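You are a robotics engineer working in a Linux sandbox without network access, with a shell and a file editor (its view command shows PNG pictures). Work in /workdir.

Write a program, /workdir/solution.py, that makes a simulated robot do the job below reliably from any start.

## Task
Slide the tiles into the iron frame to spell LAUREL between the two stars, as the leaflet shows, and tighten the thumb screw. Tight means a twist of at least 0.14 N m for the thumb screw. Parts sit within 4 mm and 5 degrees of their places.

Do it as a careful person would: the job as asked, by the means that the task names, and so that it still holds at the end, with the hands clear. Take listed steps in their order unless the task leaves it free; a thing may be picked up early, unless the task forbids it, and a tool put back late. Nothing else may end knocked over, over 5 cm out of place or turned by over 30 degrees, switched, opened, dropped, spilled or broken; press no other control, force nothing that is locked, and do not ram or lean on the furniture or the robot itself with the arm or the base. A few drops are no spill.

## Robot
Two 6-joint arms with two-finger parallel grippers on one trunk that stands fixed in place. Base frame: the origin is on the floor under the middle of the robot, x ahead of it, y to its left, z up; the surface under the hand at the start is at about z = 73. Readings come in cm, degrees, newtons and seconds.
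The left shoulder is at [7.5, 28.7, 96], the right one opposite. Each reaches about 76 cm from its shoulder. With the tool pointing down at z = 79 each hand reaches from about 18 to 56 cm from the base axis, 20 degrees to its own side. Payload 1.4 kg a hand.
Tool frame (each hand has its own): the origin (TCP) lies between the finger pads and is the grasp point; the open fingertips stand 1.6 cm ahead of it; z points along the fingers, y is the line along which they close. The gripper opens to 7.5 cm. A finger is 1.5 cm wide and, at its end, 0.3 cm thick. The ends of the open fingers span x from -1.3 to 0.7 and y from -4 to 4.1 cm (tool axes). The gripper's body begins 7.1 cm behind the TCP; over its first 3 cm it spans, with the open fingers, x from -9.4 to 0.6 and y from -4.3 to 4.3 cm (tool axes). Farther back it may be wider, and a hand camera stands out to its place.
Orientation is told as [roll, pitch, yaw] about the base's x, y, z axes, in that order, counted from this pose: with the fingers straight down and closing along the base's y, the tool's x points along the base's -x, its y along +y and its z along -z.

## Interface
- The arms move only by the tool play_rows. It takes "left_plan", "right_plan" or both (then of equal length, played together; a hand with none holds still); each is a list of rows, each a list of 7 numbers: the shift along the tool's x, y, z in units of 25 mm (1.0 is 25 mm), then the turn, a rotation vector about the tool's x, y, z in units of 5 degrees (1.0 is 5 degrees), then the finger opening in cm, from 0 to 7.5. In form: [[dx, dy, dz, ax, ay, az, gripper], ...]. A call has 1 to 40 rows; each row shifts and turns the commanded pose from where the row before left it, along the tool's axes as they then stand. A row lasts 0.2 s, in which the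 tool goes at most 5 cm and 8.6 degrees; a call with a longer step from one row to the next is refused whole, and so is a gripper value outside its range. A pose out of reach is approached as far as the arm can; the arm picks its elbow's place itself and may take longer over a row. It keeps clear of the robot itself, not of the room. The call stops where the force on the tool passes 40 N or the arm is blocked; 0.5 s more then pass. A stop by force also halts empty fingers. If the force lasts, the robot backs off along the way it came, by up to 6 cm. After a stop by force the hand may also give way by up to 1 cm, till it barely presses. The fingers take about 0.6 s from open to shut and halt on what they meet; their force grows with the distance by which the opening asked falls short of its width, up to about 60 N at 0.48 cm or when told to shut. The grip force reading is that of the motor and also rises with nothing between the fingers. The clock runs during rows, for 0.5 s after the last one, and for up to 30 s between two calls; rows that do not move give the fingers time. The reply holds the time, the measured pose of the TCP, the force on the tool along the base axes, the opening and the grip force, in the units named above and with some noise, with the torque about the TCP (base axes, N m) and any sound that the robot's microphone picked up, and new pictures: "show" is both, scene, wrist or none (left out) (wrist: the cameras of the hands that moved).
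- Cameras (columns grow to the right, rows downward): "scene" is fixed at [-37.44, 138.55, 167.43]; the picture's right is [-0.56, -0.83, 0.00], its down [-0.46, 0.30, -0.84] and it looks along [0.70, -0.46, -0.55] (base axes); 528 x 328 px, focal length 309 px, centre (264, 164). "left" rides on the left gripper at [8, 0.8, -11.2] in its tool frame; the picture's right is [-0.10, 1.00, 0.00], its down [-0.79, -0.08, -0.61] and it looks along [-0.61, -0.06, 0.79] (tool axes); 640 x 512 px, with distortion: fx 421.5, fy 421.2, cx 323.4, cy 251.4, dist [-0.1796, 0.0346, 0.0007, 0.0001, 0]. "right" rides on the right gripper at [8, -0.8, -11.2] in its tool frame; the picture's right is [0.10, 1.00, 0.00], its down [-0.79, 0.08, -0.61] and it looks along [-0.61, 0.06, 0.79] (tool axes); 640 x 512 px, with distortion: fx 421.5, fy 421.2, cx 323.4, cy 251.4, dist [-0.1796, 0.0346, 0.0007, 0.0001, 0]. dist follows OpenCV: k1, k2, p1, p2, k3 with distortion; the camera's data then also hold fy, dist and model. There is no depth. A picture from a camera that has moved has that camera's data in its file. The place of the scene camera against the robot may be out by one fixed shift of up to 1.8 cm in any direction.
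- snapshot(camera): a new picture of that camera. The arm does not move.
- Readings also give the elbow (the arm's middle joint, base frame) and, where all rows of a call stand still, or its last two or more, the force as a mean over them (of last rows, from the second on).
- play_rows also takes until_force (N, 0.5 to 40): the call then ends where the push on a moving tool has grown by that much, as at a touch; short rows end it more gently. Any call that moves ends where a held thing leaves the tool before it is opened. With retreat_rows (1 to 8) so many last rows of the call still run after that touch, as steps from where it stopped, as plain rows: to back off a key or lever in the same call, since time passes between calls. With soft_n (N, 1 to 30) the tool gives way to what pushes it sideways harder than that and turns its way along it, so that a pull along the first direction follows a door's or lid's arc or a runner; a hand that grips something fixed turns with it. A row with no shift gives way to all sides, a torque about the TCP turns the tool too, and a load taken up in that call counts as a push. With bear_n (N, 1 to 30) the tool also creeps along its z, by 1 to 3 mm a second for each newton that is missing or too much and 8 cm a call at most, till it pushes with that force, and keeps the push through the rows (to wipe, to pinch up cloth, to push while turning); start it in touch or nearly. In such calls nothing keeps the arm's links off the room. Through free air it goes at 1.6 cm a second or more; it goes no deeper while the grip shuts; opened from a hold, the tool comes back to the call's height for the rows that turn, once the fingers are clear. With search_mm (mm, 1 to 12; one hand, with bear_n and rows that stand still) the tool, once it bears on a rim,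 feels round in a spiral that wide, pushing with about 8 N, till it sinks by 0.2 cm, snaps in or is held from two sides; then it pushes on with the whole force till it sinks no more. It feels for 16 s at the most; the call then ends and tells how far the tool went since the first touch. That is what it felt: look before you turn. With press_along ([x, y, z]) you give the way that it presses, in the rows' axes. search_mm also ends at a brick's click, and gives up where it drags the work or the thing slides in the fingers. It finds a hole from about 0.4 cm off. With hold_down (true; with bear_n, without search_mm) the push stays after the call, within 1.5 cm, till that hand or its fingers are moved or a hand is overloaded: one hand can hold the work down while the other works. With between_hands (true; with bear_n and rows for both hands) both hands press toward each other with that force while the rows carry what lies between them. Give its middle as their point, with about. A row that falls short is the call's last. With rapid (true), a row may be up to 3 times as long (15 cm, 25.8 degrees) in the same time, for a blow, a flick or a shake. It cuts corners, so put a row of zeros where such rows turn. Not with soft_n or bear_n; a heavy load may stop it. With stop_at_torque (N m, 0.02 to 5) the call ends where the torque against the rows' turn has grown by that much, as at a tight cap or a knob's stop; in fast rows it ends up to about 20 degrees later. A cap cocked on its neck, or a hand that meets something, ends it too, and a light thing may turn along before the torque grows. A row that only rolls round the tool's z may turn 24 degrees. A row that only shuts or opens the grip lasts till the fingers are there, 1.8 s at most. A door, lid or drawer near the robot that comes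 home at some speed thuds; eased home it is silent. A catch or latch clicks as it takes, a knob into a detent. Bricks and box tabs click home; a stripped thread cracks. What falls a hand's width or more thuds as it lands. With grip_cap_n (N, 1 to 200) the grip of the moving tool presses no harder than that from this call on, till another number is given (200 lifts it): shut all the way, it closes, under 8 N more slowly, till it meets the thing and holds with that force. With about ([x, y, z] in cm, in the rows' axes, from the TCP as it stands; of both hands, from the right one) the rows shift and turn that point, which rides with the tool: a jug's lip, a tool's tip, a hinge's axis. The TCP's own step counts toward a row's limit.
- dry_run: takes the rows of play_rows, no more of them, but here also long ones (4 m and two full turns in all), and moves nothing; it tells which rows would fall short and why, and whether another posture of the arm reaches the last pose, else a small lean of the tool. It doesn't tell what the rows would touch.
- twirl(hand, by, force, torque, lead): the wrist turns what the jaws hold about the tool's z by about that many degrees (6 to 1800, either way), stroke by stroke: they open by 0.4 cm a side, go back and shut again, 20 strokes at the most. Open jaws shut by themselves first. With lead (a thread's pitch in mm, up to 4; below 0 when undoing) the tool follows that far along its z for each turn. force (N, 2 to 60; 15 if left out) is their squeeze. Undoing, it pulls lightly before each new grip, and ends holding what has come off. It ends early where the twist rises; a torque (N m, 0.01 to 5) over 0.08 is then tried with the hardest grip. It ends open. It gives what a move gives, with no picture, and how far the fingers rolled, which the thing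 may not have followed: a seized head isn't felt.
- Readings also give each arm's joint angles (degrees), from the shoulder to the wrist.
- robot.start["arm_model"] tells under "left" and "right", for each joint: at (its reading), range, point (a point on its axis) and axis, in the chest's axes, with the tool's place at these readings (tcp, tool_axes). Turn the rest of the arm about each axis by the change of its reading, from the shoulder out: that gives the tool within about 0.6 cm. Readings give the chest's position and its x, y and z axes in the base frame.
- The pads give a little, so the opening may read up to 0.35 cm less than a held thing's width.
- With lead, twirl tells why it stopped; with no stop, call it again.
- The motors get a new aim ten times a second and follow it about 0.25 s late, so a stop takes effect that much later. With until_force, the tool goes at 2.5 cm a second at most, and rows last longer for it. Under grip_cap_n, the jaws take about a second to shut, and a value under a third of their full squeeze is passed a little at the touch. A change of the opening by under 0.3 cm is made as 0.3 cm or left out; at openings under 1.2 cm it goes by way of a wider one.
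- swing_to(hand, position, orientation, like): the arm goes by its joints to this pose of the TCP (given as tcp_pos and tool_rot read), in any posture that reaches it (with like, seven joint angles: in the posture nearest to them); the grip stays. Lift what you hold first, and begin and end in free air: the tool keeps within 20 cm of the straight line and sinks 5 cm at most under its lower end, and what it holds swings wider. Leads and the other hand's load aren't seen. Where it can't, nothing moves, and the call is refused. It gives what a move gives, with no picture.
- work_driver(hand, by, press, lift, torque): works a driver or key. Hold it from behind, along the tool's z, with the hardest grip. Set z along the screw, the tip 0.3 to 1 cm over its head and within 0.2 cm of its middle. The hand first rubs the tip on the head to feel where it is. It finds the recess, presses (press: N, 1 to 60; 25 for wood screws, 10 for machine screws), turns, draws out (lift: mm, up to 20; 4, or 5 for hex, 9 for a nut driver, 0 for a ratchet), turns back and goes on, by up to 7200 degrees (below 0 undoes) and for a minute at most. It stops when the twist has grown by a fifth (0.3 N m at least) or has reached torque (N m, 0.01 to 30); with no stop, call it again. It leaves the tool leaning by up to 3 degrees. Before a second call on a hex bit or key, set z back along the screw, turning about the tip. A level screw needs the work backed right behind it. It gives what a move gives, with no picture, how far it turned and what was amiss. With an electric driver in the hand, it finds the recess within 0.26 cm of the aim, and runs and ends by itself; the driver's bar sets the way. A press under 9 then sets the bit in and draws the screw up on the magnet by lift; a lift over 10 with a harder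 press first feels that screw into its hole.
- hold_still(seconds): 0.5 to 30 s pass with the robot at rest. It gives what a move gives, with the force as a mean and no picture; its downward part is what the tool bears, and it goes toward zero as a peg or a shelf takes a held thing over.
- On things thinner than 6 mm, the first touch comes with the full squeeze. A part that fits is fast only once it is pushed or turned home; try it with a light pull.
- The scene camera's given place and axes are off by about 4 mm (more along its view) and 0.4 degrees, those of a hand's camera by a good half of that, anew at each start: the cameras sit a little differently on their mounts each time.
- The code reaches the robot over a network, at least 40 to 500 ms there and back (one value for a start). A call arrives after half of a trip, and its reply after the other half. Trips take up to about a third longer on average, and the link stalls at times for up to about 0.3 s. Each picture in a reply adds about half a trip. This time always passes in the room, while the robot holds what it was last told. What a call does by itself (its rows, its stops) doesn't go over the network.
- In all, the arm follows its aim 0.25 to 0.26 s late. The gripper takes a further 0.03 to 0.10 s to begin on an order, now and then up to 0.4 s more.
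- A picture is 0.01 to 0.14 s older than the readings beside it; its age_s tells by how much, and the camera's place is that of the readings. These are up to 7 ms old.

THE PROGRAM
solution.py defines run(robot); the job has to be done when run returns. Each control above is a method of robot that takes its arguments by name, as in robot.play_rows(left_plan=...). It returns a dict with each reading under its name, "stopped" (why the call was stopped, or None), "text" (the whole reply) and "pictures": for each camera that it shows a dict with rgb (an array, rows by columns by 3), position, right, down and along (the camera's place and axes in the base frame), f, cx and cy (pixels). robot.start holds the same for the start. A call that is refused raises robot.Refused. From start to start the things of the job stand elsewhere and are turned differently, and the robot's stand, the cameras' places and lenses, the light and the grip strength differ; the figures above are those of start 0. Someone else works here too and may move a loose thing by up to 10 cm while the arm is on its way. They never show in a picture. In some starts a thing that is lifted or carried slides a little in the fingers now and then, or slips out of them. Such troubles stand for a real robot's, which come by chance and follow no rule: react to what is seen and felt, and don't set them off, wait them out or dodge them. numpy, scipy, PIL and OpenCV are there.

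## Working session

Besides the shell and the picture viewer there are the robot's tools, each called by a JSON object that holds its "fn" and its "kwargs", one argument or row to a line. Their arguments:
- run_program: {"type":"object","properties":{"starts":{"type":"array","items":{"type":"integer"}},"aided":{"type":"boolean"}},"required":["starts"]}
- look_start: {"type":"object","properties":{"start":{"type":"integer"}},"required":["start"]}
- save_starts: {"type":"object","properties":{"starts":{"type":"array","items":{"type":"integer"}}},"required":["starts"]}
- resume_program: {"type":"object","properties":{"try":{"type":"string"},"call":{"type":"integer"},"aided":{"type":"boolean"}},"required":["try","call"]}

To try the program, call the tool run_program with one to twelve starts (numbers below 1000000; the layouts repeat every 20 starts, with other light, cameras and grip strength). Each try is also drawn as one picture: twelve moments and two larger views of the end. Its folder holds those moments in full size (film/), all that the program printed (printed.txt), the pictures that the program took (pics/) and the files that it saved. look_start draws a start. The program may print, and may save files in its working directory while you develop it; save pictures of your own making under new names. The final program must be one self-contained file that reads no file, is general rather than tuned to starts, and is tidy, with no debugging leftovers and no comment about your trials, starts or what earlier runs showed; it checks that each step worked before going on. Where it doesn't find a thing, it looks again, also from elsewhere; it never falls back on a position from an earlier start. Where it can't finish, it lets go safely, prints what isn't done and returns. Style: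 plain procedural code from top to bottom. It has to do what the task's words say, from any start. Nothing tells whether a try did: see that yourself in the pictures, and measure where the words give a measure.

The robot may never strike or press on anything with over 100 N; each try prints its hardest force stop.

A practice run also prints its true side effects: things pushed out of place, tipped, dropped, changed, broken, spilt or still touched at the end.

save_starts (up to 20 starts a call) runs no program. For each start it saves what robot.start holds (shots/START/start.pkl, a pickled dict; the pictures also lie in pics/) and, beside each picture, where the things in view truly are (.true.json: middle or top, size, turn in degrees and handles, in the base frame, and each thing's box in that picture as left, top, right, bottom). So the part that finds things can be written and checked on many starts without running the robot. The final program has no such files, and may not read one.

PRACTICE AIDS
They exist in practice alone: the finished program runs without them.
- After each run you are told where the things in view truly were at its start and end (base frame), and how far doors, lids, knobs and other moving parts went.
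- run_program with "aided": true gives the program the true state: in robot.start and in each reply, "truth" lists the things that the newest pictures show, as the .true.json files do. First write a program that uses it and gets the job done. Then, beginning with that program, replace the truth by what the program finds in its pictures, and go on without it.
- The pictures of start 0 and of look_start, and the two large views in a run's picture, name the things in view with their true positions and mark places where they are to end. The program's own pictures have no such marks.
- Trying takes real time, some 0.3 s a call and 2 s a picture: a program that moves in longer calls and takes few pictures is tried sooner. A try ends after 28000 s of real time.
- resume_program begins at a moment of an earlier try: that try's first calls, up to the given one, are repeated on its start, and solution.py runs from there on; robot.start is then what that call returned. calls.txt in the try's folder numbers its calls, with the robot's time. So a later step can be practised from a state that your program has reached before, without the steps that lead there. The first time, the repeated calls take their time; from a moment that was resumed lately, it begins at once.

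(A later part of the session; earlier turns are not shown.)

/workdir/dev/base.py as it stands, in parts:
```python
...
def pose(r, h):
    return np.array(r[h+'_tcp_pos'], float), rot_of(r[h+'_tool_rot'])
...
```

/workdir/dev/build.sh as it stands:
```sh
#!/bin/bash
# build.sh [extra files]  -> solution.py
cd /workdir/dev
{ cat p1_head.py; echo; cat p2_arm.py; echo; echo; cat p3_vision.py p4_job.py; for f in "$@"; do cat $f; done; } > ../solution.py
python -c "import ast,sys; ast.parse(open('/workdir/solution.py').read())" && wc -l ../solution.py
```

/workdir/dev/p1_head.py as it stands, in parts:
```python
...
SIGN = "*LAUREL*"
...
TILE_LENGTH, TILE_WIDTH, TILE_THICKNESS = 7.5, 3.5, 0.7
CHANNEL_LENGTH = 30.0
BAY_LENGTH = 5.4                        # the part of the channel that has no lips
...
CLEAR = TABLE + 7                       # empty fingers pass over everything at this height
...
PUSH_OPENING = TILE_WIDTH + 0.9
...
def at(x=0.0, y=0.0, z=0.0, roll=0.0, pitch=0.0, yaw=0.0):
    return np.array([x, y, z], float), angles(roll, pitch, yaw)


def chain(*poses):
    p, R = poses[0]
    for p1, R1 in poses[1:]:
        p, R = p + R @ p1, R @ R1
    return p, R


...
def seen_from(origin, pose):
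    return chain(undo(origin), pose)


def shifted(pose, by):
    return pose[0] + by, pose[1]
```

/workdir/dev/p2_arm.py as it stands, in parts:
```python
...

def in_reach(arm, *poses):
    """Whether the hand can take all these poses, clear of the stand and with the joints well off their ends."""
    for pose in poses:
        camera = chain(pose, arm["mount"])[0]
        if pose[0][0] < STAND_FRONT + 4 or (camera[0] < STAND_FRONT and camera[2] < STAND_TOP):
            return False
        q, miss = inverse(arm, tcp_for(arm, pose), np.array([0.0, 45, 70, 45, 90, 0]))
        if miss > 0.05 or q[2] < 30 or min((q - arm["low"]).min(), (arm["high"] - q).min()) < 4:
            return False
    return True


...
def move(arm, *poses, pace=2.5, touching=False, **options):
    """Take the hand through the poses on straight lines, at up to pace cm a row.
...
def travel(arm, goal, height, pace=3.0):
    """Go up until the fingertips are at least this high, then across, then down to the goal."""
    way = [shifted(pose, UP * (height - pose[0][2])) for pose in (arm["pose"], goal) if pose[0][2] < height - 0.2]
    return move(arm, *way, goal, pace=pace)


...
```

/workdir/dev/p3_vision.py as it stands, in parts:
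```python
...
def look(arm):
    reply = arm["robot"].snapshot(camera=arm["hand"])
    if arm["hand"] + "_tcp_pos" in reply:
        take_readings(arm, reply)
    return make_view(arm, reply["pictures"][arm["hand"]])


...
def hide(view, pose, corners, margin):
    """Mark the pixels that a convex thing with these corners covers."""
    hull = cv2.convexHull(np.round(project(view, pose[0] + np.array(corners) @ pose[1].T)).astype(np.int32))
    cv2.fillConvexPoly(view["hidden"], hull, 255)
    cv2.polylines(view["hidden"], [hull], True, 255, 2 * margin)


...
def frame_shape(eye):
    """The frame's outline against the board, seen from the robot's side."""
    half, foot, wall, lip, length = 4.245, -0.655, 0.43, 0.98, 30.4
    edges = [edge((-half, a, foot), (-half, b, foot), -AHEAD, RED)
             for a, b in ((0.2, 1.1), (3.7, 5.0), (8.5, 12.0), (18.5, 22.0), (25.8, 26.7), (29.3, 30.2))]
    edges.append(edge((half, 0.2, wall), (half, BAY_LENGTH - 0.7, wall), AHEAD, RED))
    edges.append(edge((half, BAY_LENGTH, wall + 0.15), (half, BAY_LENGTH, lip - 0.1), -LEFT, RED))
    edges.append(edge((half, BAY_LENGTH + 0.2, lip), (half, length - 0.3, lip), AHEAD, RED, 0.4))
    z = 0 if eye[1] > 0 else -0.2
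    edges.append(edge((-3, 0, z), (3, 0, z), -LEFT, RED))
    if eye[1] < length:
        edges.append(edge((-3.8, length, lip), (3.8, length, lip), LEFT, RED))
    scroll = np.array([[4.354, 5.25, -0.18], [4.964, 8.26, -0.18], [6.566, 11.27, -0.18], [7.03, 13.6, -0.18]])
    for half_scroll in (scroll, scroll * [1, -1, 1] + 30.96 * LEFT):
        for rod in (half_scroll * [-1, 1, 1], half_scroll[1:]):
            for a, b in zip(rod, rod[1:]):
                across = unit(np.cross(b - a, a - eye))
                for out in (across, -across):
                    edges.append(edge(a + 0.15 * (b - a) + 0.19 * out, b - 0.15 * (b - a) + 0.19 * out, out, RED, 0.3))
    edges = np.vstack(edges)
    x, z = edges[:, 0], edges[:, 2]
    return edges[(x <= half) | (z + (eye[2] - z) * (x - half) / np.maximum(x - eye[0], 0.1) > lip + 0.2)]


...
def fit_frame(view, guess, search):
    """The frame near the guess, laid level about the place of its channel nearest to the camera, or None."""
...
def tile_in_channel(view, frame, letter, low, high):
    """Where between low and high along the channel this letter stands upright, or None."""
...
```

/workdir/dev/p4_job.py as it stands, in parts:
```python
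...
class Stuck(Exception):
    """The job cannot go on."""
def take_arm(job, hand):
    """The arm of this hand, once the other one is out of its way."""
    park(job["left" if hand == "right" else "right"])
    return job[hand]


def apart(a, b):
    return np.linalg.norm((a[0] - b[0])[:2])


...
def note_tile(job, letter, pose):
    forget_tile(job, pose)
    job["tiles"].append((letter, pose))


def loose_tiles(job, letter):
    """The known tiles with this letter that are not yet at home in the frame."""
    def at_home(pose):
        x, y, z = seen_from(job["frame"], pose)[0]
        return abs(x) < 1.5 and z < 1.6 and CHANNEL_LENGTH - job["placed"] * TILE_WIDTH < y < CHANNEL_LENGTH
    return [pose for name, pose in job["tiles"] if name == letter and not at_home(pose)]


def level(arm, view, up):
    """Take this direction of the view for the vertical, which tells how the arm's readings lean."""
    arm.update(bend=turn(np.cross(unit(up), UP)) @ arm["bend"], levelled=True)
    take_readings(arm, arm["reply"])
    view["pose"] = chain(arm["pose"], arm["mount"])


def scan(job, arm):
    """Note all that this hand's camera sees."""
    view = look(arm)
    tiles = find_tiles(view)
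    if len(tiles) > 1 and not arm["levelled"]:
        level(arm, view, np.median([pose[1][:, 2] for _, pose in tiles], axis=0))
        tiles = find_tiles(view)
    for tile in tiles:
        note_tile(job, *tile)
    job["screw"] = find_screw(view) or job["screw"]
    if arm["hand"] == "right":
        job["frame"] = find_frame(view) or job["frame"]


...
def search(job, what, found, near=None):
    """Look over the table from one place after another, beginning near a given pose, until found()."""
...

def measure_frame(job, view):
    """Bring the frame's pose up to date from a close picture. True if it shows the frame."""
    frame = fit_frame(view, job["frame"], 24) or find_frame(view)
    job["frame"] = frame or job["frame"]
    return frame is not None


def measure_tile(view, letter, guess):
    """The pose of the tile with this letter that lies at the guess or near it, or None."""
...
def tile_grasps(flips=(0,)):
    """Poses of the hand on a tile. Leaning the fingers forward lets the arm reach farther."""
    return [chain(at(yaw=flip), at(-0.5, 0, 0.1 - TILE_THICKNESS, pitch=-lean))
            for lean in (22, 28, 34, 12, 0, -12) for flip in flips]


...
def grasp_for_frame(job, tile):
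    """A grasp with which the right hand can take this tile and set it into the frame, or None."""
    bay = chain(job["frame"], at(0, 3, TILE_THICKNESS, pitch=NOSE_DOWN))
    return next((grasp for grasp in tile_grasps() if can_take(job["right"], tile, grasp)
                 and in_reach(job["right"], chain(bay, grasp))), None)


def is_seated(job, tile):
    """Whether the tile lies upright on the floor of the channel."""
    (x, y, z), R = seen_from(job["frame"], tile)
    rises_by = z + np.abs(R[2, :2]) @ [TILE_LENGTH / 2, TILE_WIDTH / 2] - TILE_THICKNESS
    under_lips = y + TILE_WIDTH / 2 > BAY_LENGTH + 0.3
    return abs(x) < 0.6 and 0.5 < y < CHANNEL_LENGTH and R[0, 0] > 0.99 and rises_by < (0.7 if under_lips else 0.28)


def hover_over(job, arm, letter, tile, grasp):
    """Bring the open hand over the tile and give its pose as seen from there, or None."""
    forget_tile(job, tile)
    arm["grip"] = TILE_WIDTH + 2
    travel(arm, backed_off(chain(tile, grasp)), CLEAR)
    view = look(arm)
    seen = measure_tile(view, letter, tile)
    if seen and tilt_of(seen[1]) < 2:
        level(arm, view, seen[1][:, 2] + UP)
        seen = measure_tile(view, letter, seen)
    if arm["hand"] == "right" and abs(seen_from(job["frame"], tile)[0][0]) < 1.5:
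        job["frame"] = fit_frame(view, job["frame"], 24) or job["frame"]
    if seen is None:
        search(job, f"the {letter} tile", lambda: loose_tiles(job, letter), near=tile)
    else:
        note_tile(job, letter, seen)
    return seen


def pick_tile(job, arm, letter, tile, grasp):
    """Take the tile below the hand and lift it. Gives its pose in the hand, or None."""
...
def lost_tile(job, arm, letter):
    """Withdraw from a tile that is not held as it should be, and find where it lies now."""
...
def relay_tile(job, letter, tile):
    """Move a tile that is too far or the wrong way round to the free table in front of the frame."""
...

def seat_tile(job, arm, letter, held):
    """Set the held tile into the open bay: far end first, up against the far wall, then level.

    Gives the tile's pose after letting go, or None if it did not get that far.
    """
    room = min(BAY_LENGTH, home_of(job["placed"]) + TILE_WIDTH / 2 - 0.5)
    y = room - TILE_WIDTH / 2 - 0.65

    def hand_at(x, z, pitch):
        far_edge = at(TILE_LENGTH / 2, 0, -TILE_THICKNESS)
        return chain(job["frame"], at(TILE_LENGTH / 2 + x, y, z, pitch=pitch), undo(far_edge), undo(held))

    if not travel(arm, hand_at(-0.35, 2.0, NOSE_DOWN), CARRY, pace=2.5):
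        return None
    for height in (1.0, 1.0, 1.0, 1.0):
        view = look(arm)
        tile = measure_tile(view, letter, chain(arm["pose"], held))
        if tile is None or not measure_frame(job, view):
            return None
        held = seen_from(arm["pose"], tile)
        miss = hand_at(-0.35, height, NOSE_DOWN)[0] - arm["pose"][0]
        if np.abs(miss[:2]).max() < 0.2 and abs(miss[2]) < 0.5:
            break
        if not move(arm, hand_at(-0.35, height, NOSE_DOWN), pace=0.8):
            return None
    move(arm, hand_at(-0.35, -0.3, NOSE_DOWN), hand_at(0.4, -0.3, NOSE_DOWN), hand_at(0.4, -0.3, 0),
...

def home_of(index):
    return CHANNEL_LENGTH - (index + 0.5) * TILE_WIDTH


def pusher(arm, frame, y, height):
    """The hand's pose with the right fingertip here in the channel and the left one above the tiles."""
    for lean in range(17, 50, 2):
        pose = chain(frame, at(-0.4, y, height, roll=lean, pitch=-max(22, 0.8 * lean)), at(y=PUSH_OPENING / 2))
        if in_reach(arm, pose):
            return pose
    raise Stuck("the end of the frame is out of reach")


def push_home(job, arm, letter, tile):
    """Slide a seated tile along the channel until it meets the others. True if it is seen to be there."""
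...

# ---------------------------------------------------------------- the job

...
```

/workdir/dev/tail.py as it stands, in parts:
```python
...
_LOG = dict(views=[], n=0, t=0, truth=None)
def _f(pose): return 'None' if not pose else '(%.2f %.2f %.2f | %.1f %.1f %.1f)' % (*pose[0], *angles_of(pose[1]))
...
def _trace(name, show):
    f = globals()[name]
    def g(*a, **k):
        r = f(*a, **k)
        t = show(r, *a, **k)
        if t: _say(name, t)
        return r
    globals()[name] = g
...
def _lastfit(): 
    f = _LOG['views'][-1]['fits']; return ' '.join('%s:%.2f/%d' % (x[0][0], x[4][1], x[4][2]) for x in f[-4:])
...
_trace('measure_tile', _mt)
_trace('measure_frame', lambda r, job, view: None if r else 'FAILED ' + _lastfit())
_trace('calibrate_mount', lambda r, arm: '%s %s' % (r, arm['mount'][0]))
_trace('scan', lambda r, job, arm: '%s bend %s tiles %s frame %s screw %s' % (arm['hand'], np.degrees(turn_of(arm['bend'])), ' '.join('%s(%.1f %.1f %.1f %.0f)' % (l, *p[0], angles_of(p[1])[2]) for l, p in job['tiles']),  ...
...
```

View /tmp/m.png

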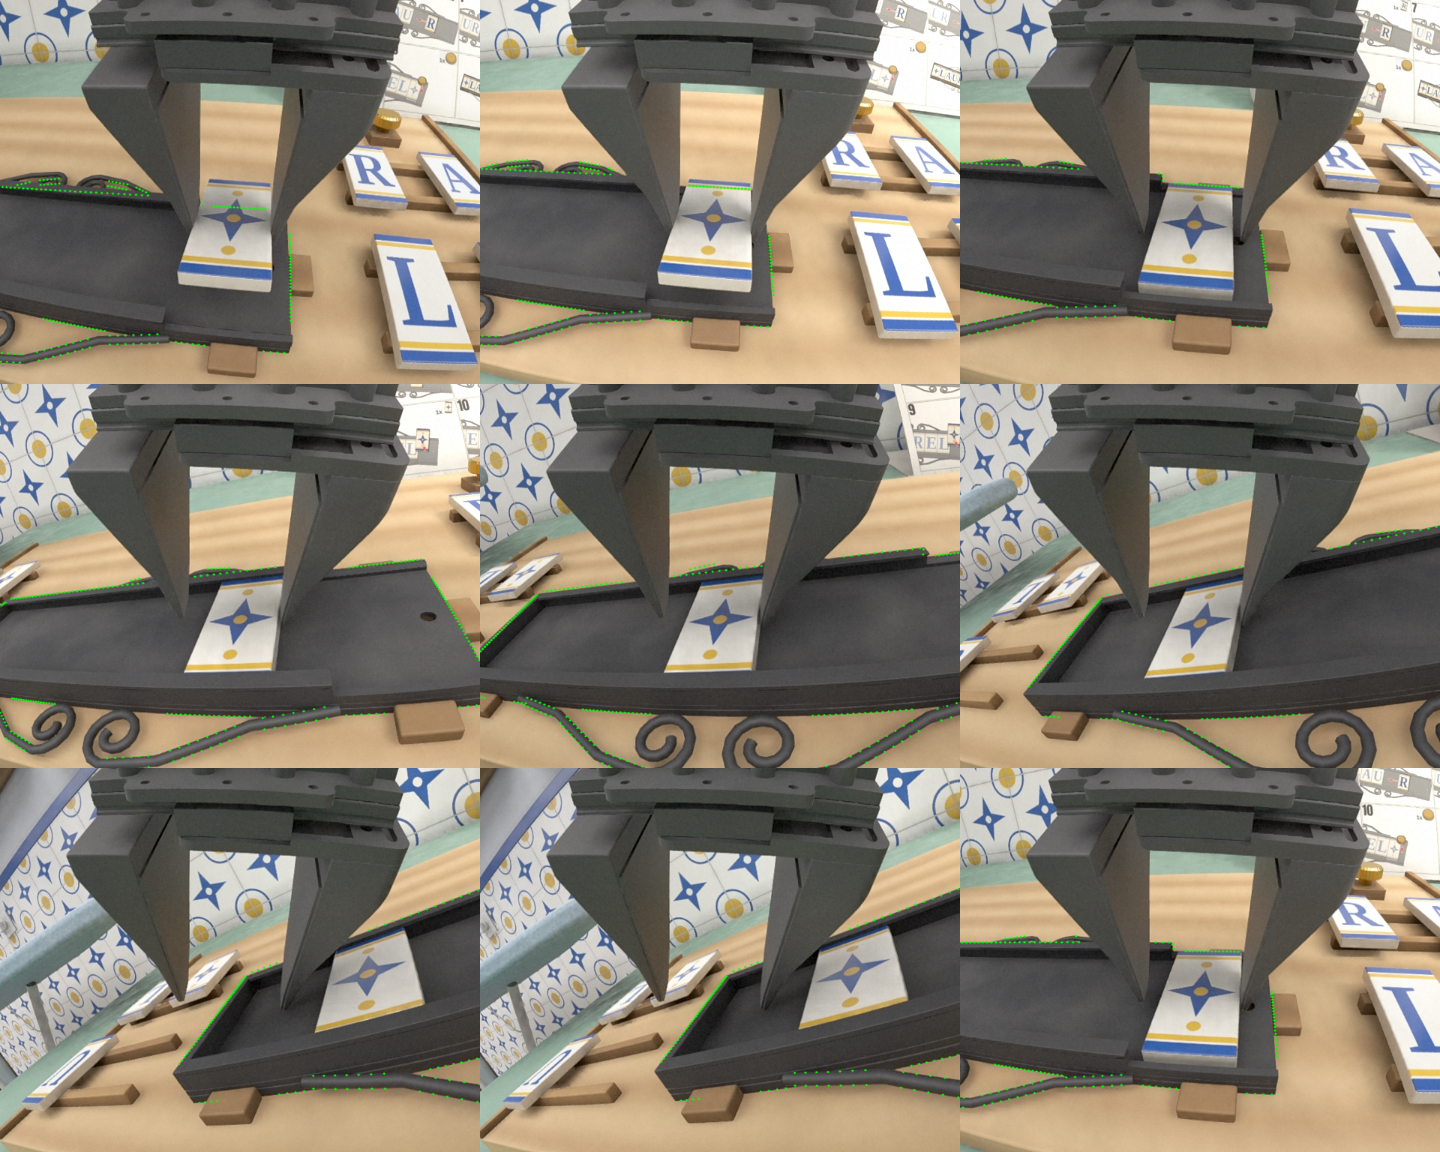

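```bash
cd /workdir; python - <<'E'
s=open('dev/p3_vision.py').read()
s=s.replace("(25.8, 26.7), (29.3, 30.2))]","(25.8, 26.9))]")
open('dev/p3_vision.py','w').write(s)

s=open('dev/p2_arm.py').read()
s=s.replace('''def in_reach(arm, *poses):
    """Whether the hand can take all these poses, clear of the stand and with the joints well off their ends."""''','''def in_reach(arm, *poses, elbow=30):
    """Whether the hand can take all these poses: clear of the stand, the elbow this much bent, no joint at its end."""''')
s=s.replace("q[2] < 30 or","q[2] < elbow or")
open('dev/p2_arm.py','w').write(s)

s=open('dev/p4_job.py').read()
a=s.index("def loose_tiles"); b=s.index("def level(")
s=s[:a]+'''def home_of(index):
    return CHANNEL_LENGTH - (index + 0.5) * TILE_WIDTH


def loose_tiles(job, letter):
    """The known tiles with this letter that are not yet at home in the frame."""
    def at_home(pose):
        (x, y, _), R = seen_from(job["frame"], pose)
        return abs(x) < 1.5 and R[0, 0] > 0.98 and any(SIGN[k] == letter and abs(y - home_of(k)) < 2.5
                                                       for k in range(job["placed"]))
    return [pose for name, pose in job["tiles"] if name == letter and not at_home(pose)]


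'''+s[b:]
s=s.replace('''def measure_frame(job, view):
    """Bring the frame's pose up to date from a close picture. True if it shows the frame."""
    frame =''','''def measure_frame(job, view, tile):
    """Bring the frame's pose up to date from a close picture with this tile before it. True if it shows the frame."""
    hide(view, tile, [[x * TILE_LENGTH, y * TILE_WIDTH, z] for x in (-0.5, 0.5) for y in (-0.5, 0.5)
                      for z in (0, -TILE_THICKNESS)], 2)
    frame =''')
s=s.replace('''    if arm["hand"] == "right" and abs(seen_from(job["frame"], tile)[0][0]) < 1.5:
        job["frame"] = fit_frame(view, job["frame"], 24) or job["frame"]
    if seen is None:
        search(job, f"the {letter} tile", lambda: loose_tiles(job, letter), near=tile)
    else:
        note_tile(job, letter, seen)
    return seen
''','''    if seen is None:
        search(job, f"the {letter} tile", lambda: loose_tiles(job, letter), near=tile)
        return None
    note_tile(job, letter, seen)
    if arm["hand"] == "right" and apart(seen, chain(job["frame"], at(y=3))) < 3:
        measure_frame(job, view, seen)
    return seen
''')
s=s.replace("if tile is None or not measure_frame(job, view):","if tile is None or not measure_frame(job, view, tile):")
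s=s.replace("at(-0.5, 0, 0.1 - TILE_THICKNESS, pitch=-lean)","at(-0.8, 0, 0.15 - TILE_THICKNESS, pitch=-lean)")
s=s.replace('''    view = look(arm)
    measure_frame(job, view)
    return measure_tile(view, letter, chain(job["frame"], at(0, y, TILE_THICKNESS)))
''','''    view = look(arm)
    tile = measure_tile(view, letter, chain(job["frame"], at(0, y, TILE_THICKNESS)))
    return tile if tile and measure_frame(job, view, tile) else None
''')
s=s.replace('''    """Whether the tile lies upright on the floor of the channel."""
    (x, y, z), R = seen_from(job["frame"], tile)
    rises_by = z + np.abs(R[2, :2]) @ [TILE_LENGTH / 2, TILE_WIDTH / 2] - TILE_THICKNESS
    under_lips = y + TILE_WIDTH / 2 > BAY_LENGTH + 0.3
    return abs(x) < 0.6 and 0.5 < y < CHANNEL_LENGTH and R[0, 0] > 0.99 and rises_by < (0.7 if under_lips else 0.28)
''','''    """Whether the tile lies upright on the floor of the bay."""
    (x, y, z), R = seen_from(job["frame"], tile)
    rises_by = z + np.abs(R[2, :2]) @ [TILE_LENGTH / 2, TILE_WIDTH / 2] - TILE_THICKNESS
    return abs(x) < 0.6 and 1.5 < y < BAY_LENGTH and R[0, 0] > 0.99 and rises_by < 0.28
''')
a=s.index("def home_of(index)",s.index("def seat_tile")); b=s.index("# ---------------------------------------------------------------- the job")
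s=s[:a]+'''def pusher(frame, y, height, lean):
    """The hand's pose with the right fingertip here in the channel and the left one above the tiles."""
    return chain(frame, at(-1.0, y, height, roll=17, pitch=-lean), at(y=PUSH_OPENING / 2))


def pushing_tip(arm, frame):
    return seen_from(frame, chain(arm["pose"], at(y=-arm["width"] / 2)))[0]


def plan_push(job, hands, start, end):
    """The first of these hands, with its lean, that can push from start to end without stretching."""
    for elbow in (58, 45, 30):
        for hand in hands:
            for lean in (22, 28, 34):
                if in_reach(job[hand], *(pusher(job["frame"], y, 0, lean) for y in (start, end)), elbow=elbow):
                    return hand, lean
    raise Stuck("the channel is out of reach")


def measure_channel(view, frame, letter, low, expected, high):
    """The frame, its floor set by the tile with this letter, and the tile's place along it or None."""
    frame = fit_frame(view, frame, 36) or frame
    y = tile_in_channel(view, frame, letter, low, high)
    tile = measure_tile(view, letter, chain(frame, at(0, y or expected, TILE_THICKNESS)))
    if tile is None:
        return frame, y
    x, y, z = seen_from(frame, tile)[0]
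    return chain(frame, at(x, 0, z - TILE_THICKNESS)), y


def push_home(job, letter, y):
    """Slide the tile that is this far along the channel up to the others. Gives how far it got."""
    arm, frame, home = job["right"], job["frame"], home_of(job["placed"])
    half, in_sight, stalls = TILE_WIDTH / 2, True, 0
    while stalls < 4:
        side, way = y - half, home + 1.5 - y
        end = side + way / np.ceil(way / 8.5)
        hand, lean = plan_push(job, (arm["hand"], "left", "right"), side, end)
        pushing = in_sight and hand == arm["hand"]
        arm = take_arm(job, hand)
        arm["grip"] = PUSH_OPENING
        if pushing:
            _, tip, height = pushing_tip(arm, frame)
            if height > 0.6 or not -1.2 < tip - side < 0.15:
                tip = side - 0.7
                travel(arm, pusher(frame, tip, 0.25, lean), frame[0][2] + 2, pace=1.0)
            else:
                move(arm, pusher(frame, tip, 0.25, lean), pace=1.0, touching=True)
            move(arm, pusher(frame, end, 0.25, lean), pace=0.8, touching=True, until_force=10)
        else:
            travel(arm, pusher(frame, side - 0.7, 2.0 + stalls, lean), CLEAR)
        expected = np.clip(pushing_tip(arm, frame)[1] + half, y, home)
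        frame, seen = measure_channel(look(arm), frame, letter, y - 1.5, expected, home + 1)
        in_sight = seen is not None
        stalls += not in_sight or (pushing and seen < y + 0.5)
        y = seen or y
        if pushing and in_sight and end > home - half + 1 and y > home - 0.6:
            break
    move(arm, shifted(arm["pose"], -0.7 * frame[1][:, 1]), pace=1.0, touching=True)
    return y


def insert_tile(job, letter):
    """One go at the next tile, from wherever it lies. True once it is at home."""
    search(job, f"the {letter} tile", lambda: loose_tiles(job, letter))
    tile = min(loose_tiles(job, letter), key=lambda pose: (not is_seated(job, pose),
                                                          grasp_for_frame(job, pose) is None, -pose[0][0]))
    grasp = grasp_for_frame(job, tile)
    if grasp is None:
        relay_tile(job, letter, tile)
        return False
    arm = take_arm(job, "right")
    tile = hover_over(job, arm, letter, tile, grasp)
    if tile is None:
        return False
    held = pick_tile(job, arm, letter, tile, grasp)
    tile = held and seat_tile(job, arm, letter, held)
    if not (tile and is_seated(job, tile)):
        lost_tile(job, arm, letter)
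        return False
    y = push_home(job, letter, seen_from(job["frame"], tile)[0][1])
    if y > home_of(job["placed"]) - 1.5:
        return True
    if y + TILE_WIDTH / 2 > BAY_LENGTH + 0.3:
        raise Stuck(f"the {letter} tile jams in the channel")
    note_tile(job, letter, chain(job["frame"], at(0, y, TILE_THICKNESS)))
    return False


'''+s[b:]
open('dev/p4_job.py','w').write(s)

s=open('dev/tail.py').read()
s=s.replace("_trace('measure_frame', lambda r, job, view:","_trace('measure_frame', lambda r, job, view, tile:")
s=s.replace("_trace('calibrate_mount'","""_trace('measure_channel', lambda r, view, frame, letter, low, expected, high: '%s y %s exp %.2f tip %s frame %s %s' % (_LOG['views'][-1]['hand'], r[1] and round(r[1], 2), expected, pushing_tip(_LOG['job'][_LOG['views'][-1]['hand']], r[0]), _f(r[0]), _lastfit()))
_trace('calibrate_mount'""")
open('dev/tail.py','w').write(s)
E
echo '_LOG["limit"]=400' > /tmp/x.py; dev/build.sh tail.py /tmp/x.py
```

```text
1047 ../solution.py
```

{"fn": "run_program", "kwargs": {
  "starts": [1,0],
  "aided": true
}}

```text
start 1: the program ran to its end; ended at 437 s after 253 calls; force stops 0; side effects: none; picture: runs/012_start1/film.png
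truly, at the start (base frame, cm): star tile middle [56.1, 32.5, 75.6], turned -88.0 degrees; letter l tile middle [45.4, -10.5, 75.6], turned -93.0 degrees; letter a tile middle [56.1, -17.5, 75.6], turned -89.0 degrees; letter u tile middle [45.4, 39.5, 75.6], turned 88.0 degrees; letter r tile middle [56.1, -10.5, 75.6], turned -92.0 degrees; letter e tile middle [45.4, -17.5, 75.6], turned -87.0 degrees; letter l tile middle [56.1, 39.5, 75.6], turned 91.0 degrees; star tile middle [45.4, 32.5, 75.6], turned -91.0 degrees; iron frame middle [46.9, 11.0, 75.3], turned -90.0 degrees; tile work board middle [55.4, 11.0, 74.2], turned -90.0 degrees
truly, at the end (base frame, cm): star tile middle [56.1, 32.5, 75.6], turned -88.0 degrees; letter l tile middle [46.9, 20.4, 75.5], turned -90.0 degrees; letter a tile middle [46.9, 16.9, 75.5], turned -90.0 degrees; letter u tile middle [46.9, 13.4, 75.5], turned -90.0 degrees; letter r tile middle [47.0, 9.9, 75.5], turned -90.0 degrees; letter e tile middle [45.4, -17.5, 75.6], turned -87.0 degrees; letter l tile middle [56.1, 39.5, 75.6], turned 91.0 degrees; star tile middle [46.9, 23.9, 75.5], turned -90.0 degrees; thumb screw middle [64.4, -14.0, 76.1], turned -90.0 degrees; iron frame middle [46.9, 11.0, 75.3], turned -90.0 degrees; tile work board middle [55.4, 11.0, 74.2], turned -90.0 degrees
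1) in-frame (-1.44 -13.32 0.77 | 0.0 0.0 3.2) w 5.50 F [-0.6, 0.7, 0.9] t:0.96/125 t:0.95/124
[224 393s] measure_tile pick_tile E hand-in-tile None in-frame None w 5.50 F [-1.6, -0.4, 0.1] t:0.96/125
[224 393s] LOST E w 5.5
[228 399s] scan right bend [-0.16 -2.13 -0.01] tiles L(55.9 39.6 76.0 -178) E(45.7 -17.7 76.2 3) frame (47.40 -4.48 75.31 | 0.0 0.0 -0.7) screw [ 65.67 -14.27  74.4 ]
[228 399s] insert_tile E -> False
[230 403s] measure_tile hover_over E hand-in-tile (-2.29 0.16 2.79 | -0.1 -21.3 0.2) in-frame (-1.38 -13.39 0.71 | -0.0 0.1 3.0) w 5.50 F [-0.1, 1.2, 1.9] t:0.96/125
[230 403s] measure_tile hover_over E hand-in-tile (-2.29 0.16 2.79 | -0.0 -21.3 0.2) in-frame (-1.37 -13.39 0.73 | -0.0 0.1 3.0) w 5.50 F [-0.1, 1.2, 1.9] t:0.96/125 t:0.97/126
[232 405s] measure_tile pick_tile E hand-in-tile None in-frame None w 5.50 F [-0.4, -0.5, 0.8] t:0.97/126
[232 405s] LOST E w 5.5
[236 411s] scan right bend [-0.15 -2.2  -0.01] tiles L(55.9 39.6 76.0 -178) E(45.8 -17.7 76.2 3) frame (47.45 -4.42 75.34 | 0.0 0.0 -0.6) screw [ 65.58 -14.24  74.56]
[236 411s] insert_tile E -> False
[238 414s] measure_tile hover_over E hand-in-tile (-2.18 0.10 2.80 | 0.3 -21.3 -0.2) in-frame (-1.41 -13.45 0.69 | 0.1 -0.0 3.1) w 5.50 F [0.0, 0.3, 0.8] t:0.97/126
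[238 414s] measure_tile hover_over E hand-in-tile (-2.18 0.10 2.80 | 0.2 -21.3 -0.2) in-frame (-1.41 -13.45 0.68 | 0.1 -0.0 3.1) w 5.50 F [0.0, 0.3, 0.8] t:0.97/126 t:0.98/128
[240 417s] measure_tile pick_tile E hand-in-tile None in-frame None w 5.50 F [-1.8, -0.3, 0.5] t:0.90/117
[240 417s] LOST E w 5.5
[244 423s] scan right bend [-0.2  -2.18 -0.01] tiles L(55.9 39.6 76.0 -178) E(45.8 -17.7 76.2 2) frame (47.42 -4.47 75.36 | 0.0 0.0 -0.7) screw [ 65.62 -14.28  74.5 ]
[244 423s] insert_tile E -> False
[246 426s] measure_tile hover_over E hand-in-tile (-2.21 0.12 2.82 | -0.2 -21.3 0.1) in-frame (-1.37 -13.39 0.66 | 0.1 -0.0 3.1) w 5.50 F [-0.9, 0.3, 1.4] t:0.95/123
[246 426s] measure_tile hover_over E hand-in-tile (-2.21 0.12 2.82 | -0.2 -21.3 0.1) in-frame (-1.37 -13.40 0.66 | 0.0 -0.0 3.1) w 5.50 F [-0.9, 0.3, 1.4] t:0.95/123 t:0.95/124
[248 429s] measure_tile pick_tile E hand-in-tile None in-frame None w 5.50 F [-1.9, -0.1, 0.5] t:0.99/129
[248 429s] LOST E w 5.5
[252 434s] scan right bend [-0.23 -2.17 -0.01] tiles L(55.9 39.6 76.0 -178) E(45.8 -17.8 76.2 3) frame (47.45 -4.49 75.28 | 0.0 0.0 -0.6) screw [ 65.69 -14.29  74.43]
[252 434s] insert_tile E -> False
Not finished: the E tile does not go in
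[253 437s] END

start 0: the program ran to its end; ended at 413 s after 256 calls; force stops 0; side effects: none; picture: runs/012_start0/film.png
truly, at the start (base frame, cm): star tile middle [56.1, 27.5, 75.6], turned -88.0 degrees; letter l tile middle [45.4, -15.5, 75.6], turned -93.0 degrees; letter a tile middle [56.1, -22.5, 75.6], turned -89.0 degrees; letter u tile middle [45.4, 34.5, 75.6], turned 88.0 degrees; letter r tile middle [56.1, -15.5, 75.6], turned -92.0 degrees; letter e tile middle [45.4, -22.5, 75.6], turned -87.0 degrees; letter l tile middle [56.1, 34.5, 75.6], turned 91.0 degrees; star tile middle [45.4, 27.5, 75.6], turned -91.0 degrees; iron frame middle [46.9, 6.0, 75.3], turned -90.0 degrees; tile work board middle [55.4, 6.0, 74.2], turned -90.0 degrees
truly, at the end (base frame, cm): star tile middle [46.9, 18.9, 75.5], turned -90.0 degrees; letter l tile middle [46.9, 15.4, 75.5], turned -90.0 degrees; letter a tile middle [46.9, 11.9, 75.5], turned -90.0 degrees; letter u tile middle [47.0, 8.4, 75.5], turned -90.0 degrees; letter r tile middle [46.9, 4.9, 75.5], turned -90.0 degrees; letter e tile middle [45.4, -22.5, 75.6], turned -87.0 degrees; letter l tile middle [56.1, 34.5, 75.6], turned 91.0 degrees; star tile middle [45.4, 27.5, 75.6], turned -91.0 degrees; thumb screw middle [64.4, -19.0, 76.1], turned -90.0 degrees; iron frame middle [46.9, 6.0, 75.3], turned -90.0 degrees; tile work board middle [55.4, 6.0, 74.2], turned -90.0 degrees
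27.8 75.9 0) E(45.4 -22.7 75.9 2) frame (47.27 -9.49 74.99 | 0.0 0.0 -1.6) screw [ 64.96 -19.62  74.39]
[227 374s] insert_tile E -> False
[229 377s] measure_tile hover_over E hand-in-tile (-2.20 -0.22 2.77 | 0.1 -21.4 -0.3) in-frame (-1.37 -13.11 0.80 | -0.0 -0.1 3.3) w 5.61 F [-0.2, -0.1, 1.6] t:0.98/128
[229 377s] measure_tile hover_over E hand-in-tile (-2.20 -0.22 2.77 | 0.1 -21.4 -0.3) in-frame (-1.38 -13.11 0.79 | 0.0 -0.0 3.3) w 5.61 F [-0.2, -0.1, 1.6] t:0.98/128 t:0.97/126
[231 379s] measure_tile pick_tile E hand-in-tile None in-frame None w 5.61 F [-1.0, -0.3, 0.6] t:0.96/125
[231 379s] LOST E w 5.61
[235 385s] scan right bend [-0.8   0.73  0.01] tiles *(45.4 27.8 75.9 0) E(45.3 -22.6 76.0 2) frame (47.23 -9.30 74.99 | 0.0 0.0 -1.4) screw [ 65.06 -19.39  74.37]
[235 385s] insert_tile E -> False
[237 388s] measure_tile hover_over E hand-in-tile (-2.27 0.03 2.84 | -0.3 -21.6 0.0) in-frame (-1.40 -13.32 0.84 | -0.0 0.0 3.0) w 5.54 F [0.5, 0.7, 0.7] t:0.98/128
[237 388s] measure_tile hover_over E hand-in-tile (-2.27 0.03 2.84 | -0.3 -21.6 0.1) in-frame (-1.40 -13.32 0.84 | 0.0 0.0 3.0) w 5.54 F [0.5, 0.7, 0.7] t:0.98/128 t:0.98/128
[239 390s] measure_tile pick_tile E hand-in-tile None in-frame None w 5.54 F [-0.8, 0.6, 0.5] t:0.96/125
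[239 390s] LOST E w 5.54
[243 396s] scan right bend [-0.8   0.71  0.01] tiles *(45.4 27.8 75.9 0) frame (47.22 -9.33 75.02 | 0.0 0.0 -1.3) screw [ 65.38 -19.35  74.19]
[245 398s] scan right bend [-0.8   0.71  0.01] tiles *(45.4 27.8 75.9 0) E(45.3 -22.7 76.0 2) frame (47.24 -9.49 75.01 | 0.0 0.0 -1.5) screw [ 65.19 -19.59  74.18]
[245 398s] insert_tile E -> False
[247 401s] measure_tile hover_over E hand-in-tile (-2.19 -0.10 2.90 | -0.3 -21.3 -0.1) in-frame (-1.40 -13.13 0.85 | -0.1 0.0 3.1) w 5.58 F [1.3, -0.2, 0.8] t:0.95/124
[247 401s] measure_tile hover_over E hand-in-tile (-2.19 -0.11 2.90 | -0.3 -21.3 -0.1) in-frame (-1.39 -13.12 0.85 | -0.1 0.0 3.1) w 5.58 F [1.3, -0.2, 0.8] t:0.95/124 t:0.95/124
[249 403s] measure_tile pick_tile E hand-in-tile None in-frame None w 5.58 F [-1.2, -0.6, 0.6] t:0.93/121
[249 403s] LOST E w 5.58
[253 409s] scan right bend [-0.73  0.7   0.01] tiles *(45.4 27.8 75.9 0) frame (47.21 -9.27 75.01 | 0.0 0.0 -1.3) screw [ 65.15 -19.31  74.31]
[255 411s] scan right bend [-0.73  0.7   0.01] tiles *(45.4 27.8 75.9 0) E(45.4 -22.7 75.9 2) frame (47.24 -9.45 75.02 | 0.0 0.0 -1.5) screw [ 65.41 -19.52  73.99]
[255 411s] insert_tile E -> False
Not finished: the E tile does not go in
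[256 413s] END
```

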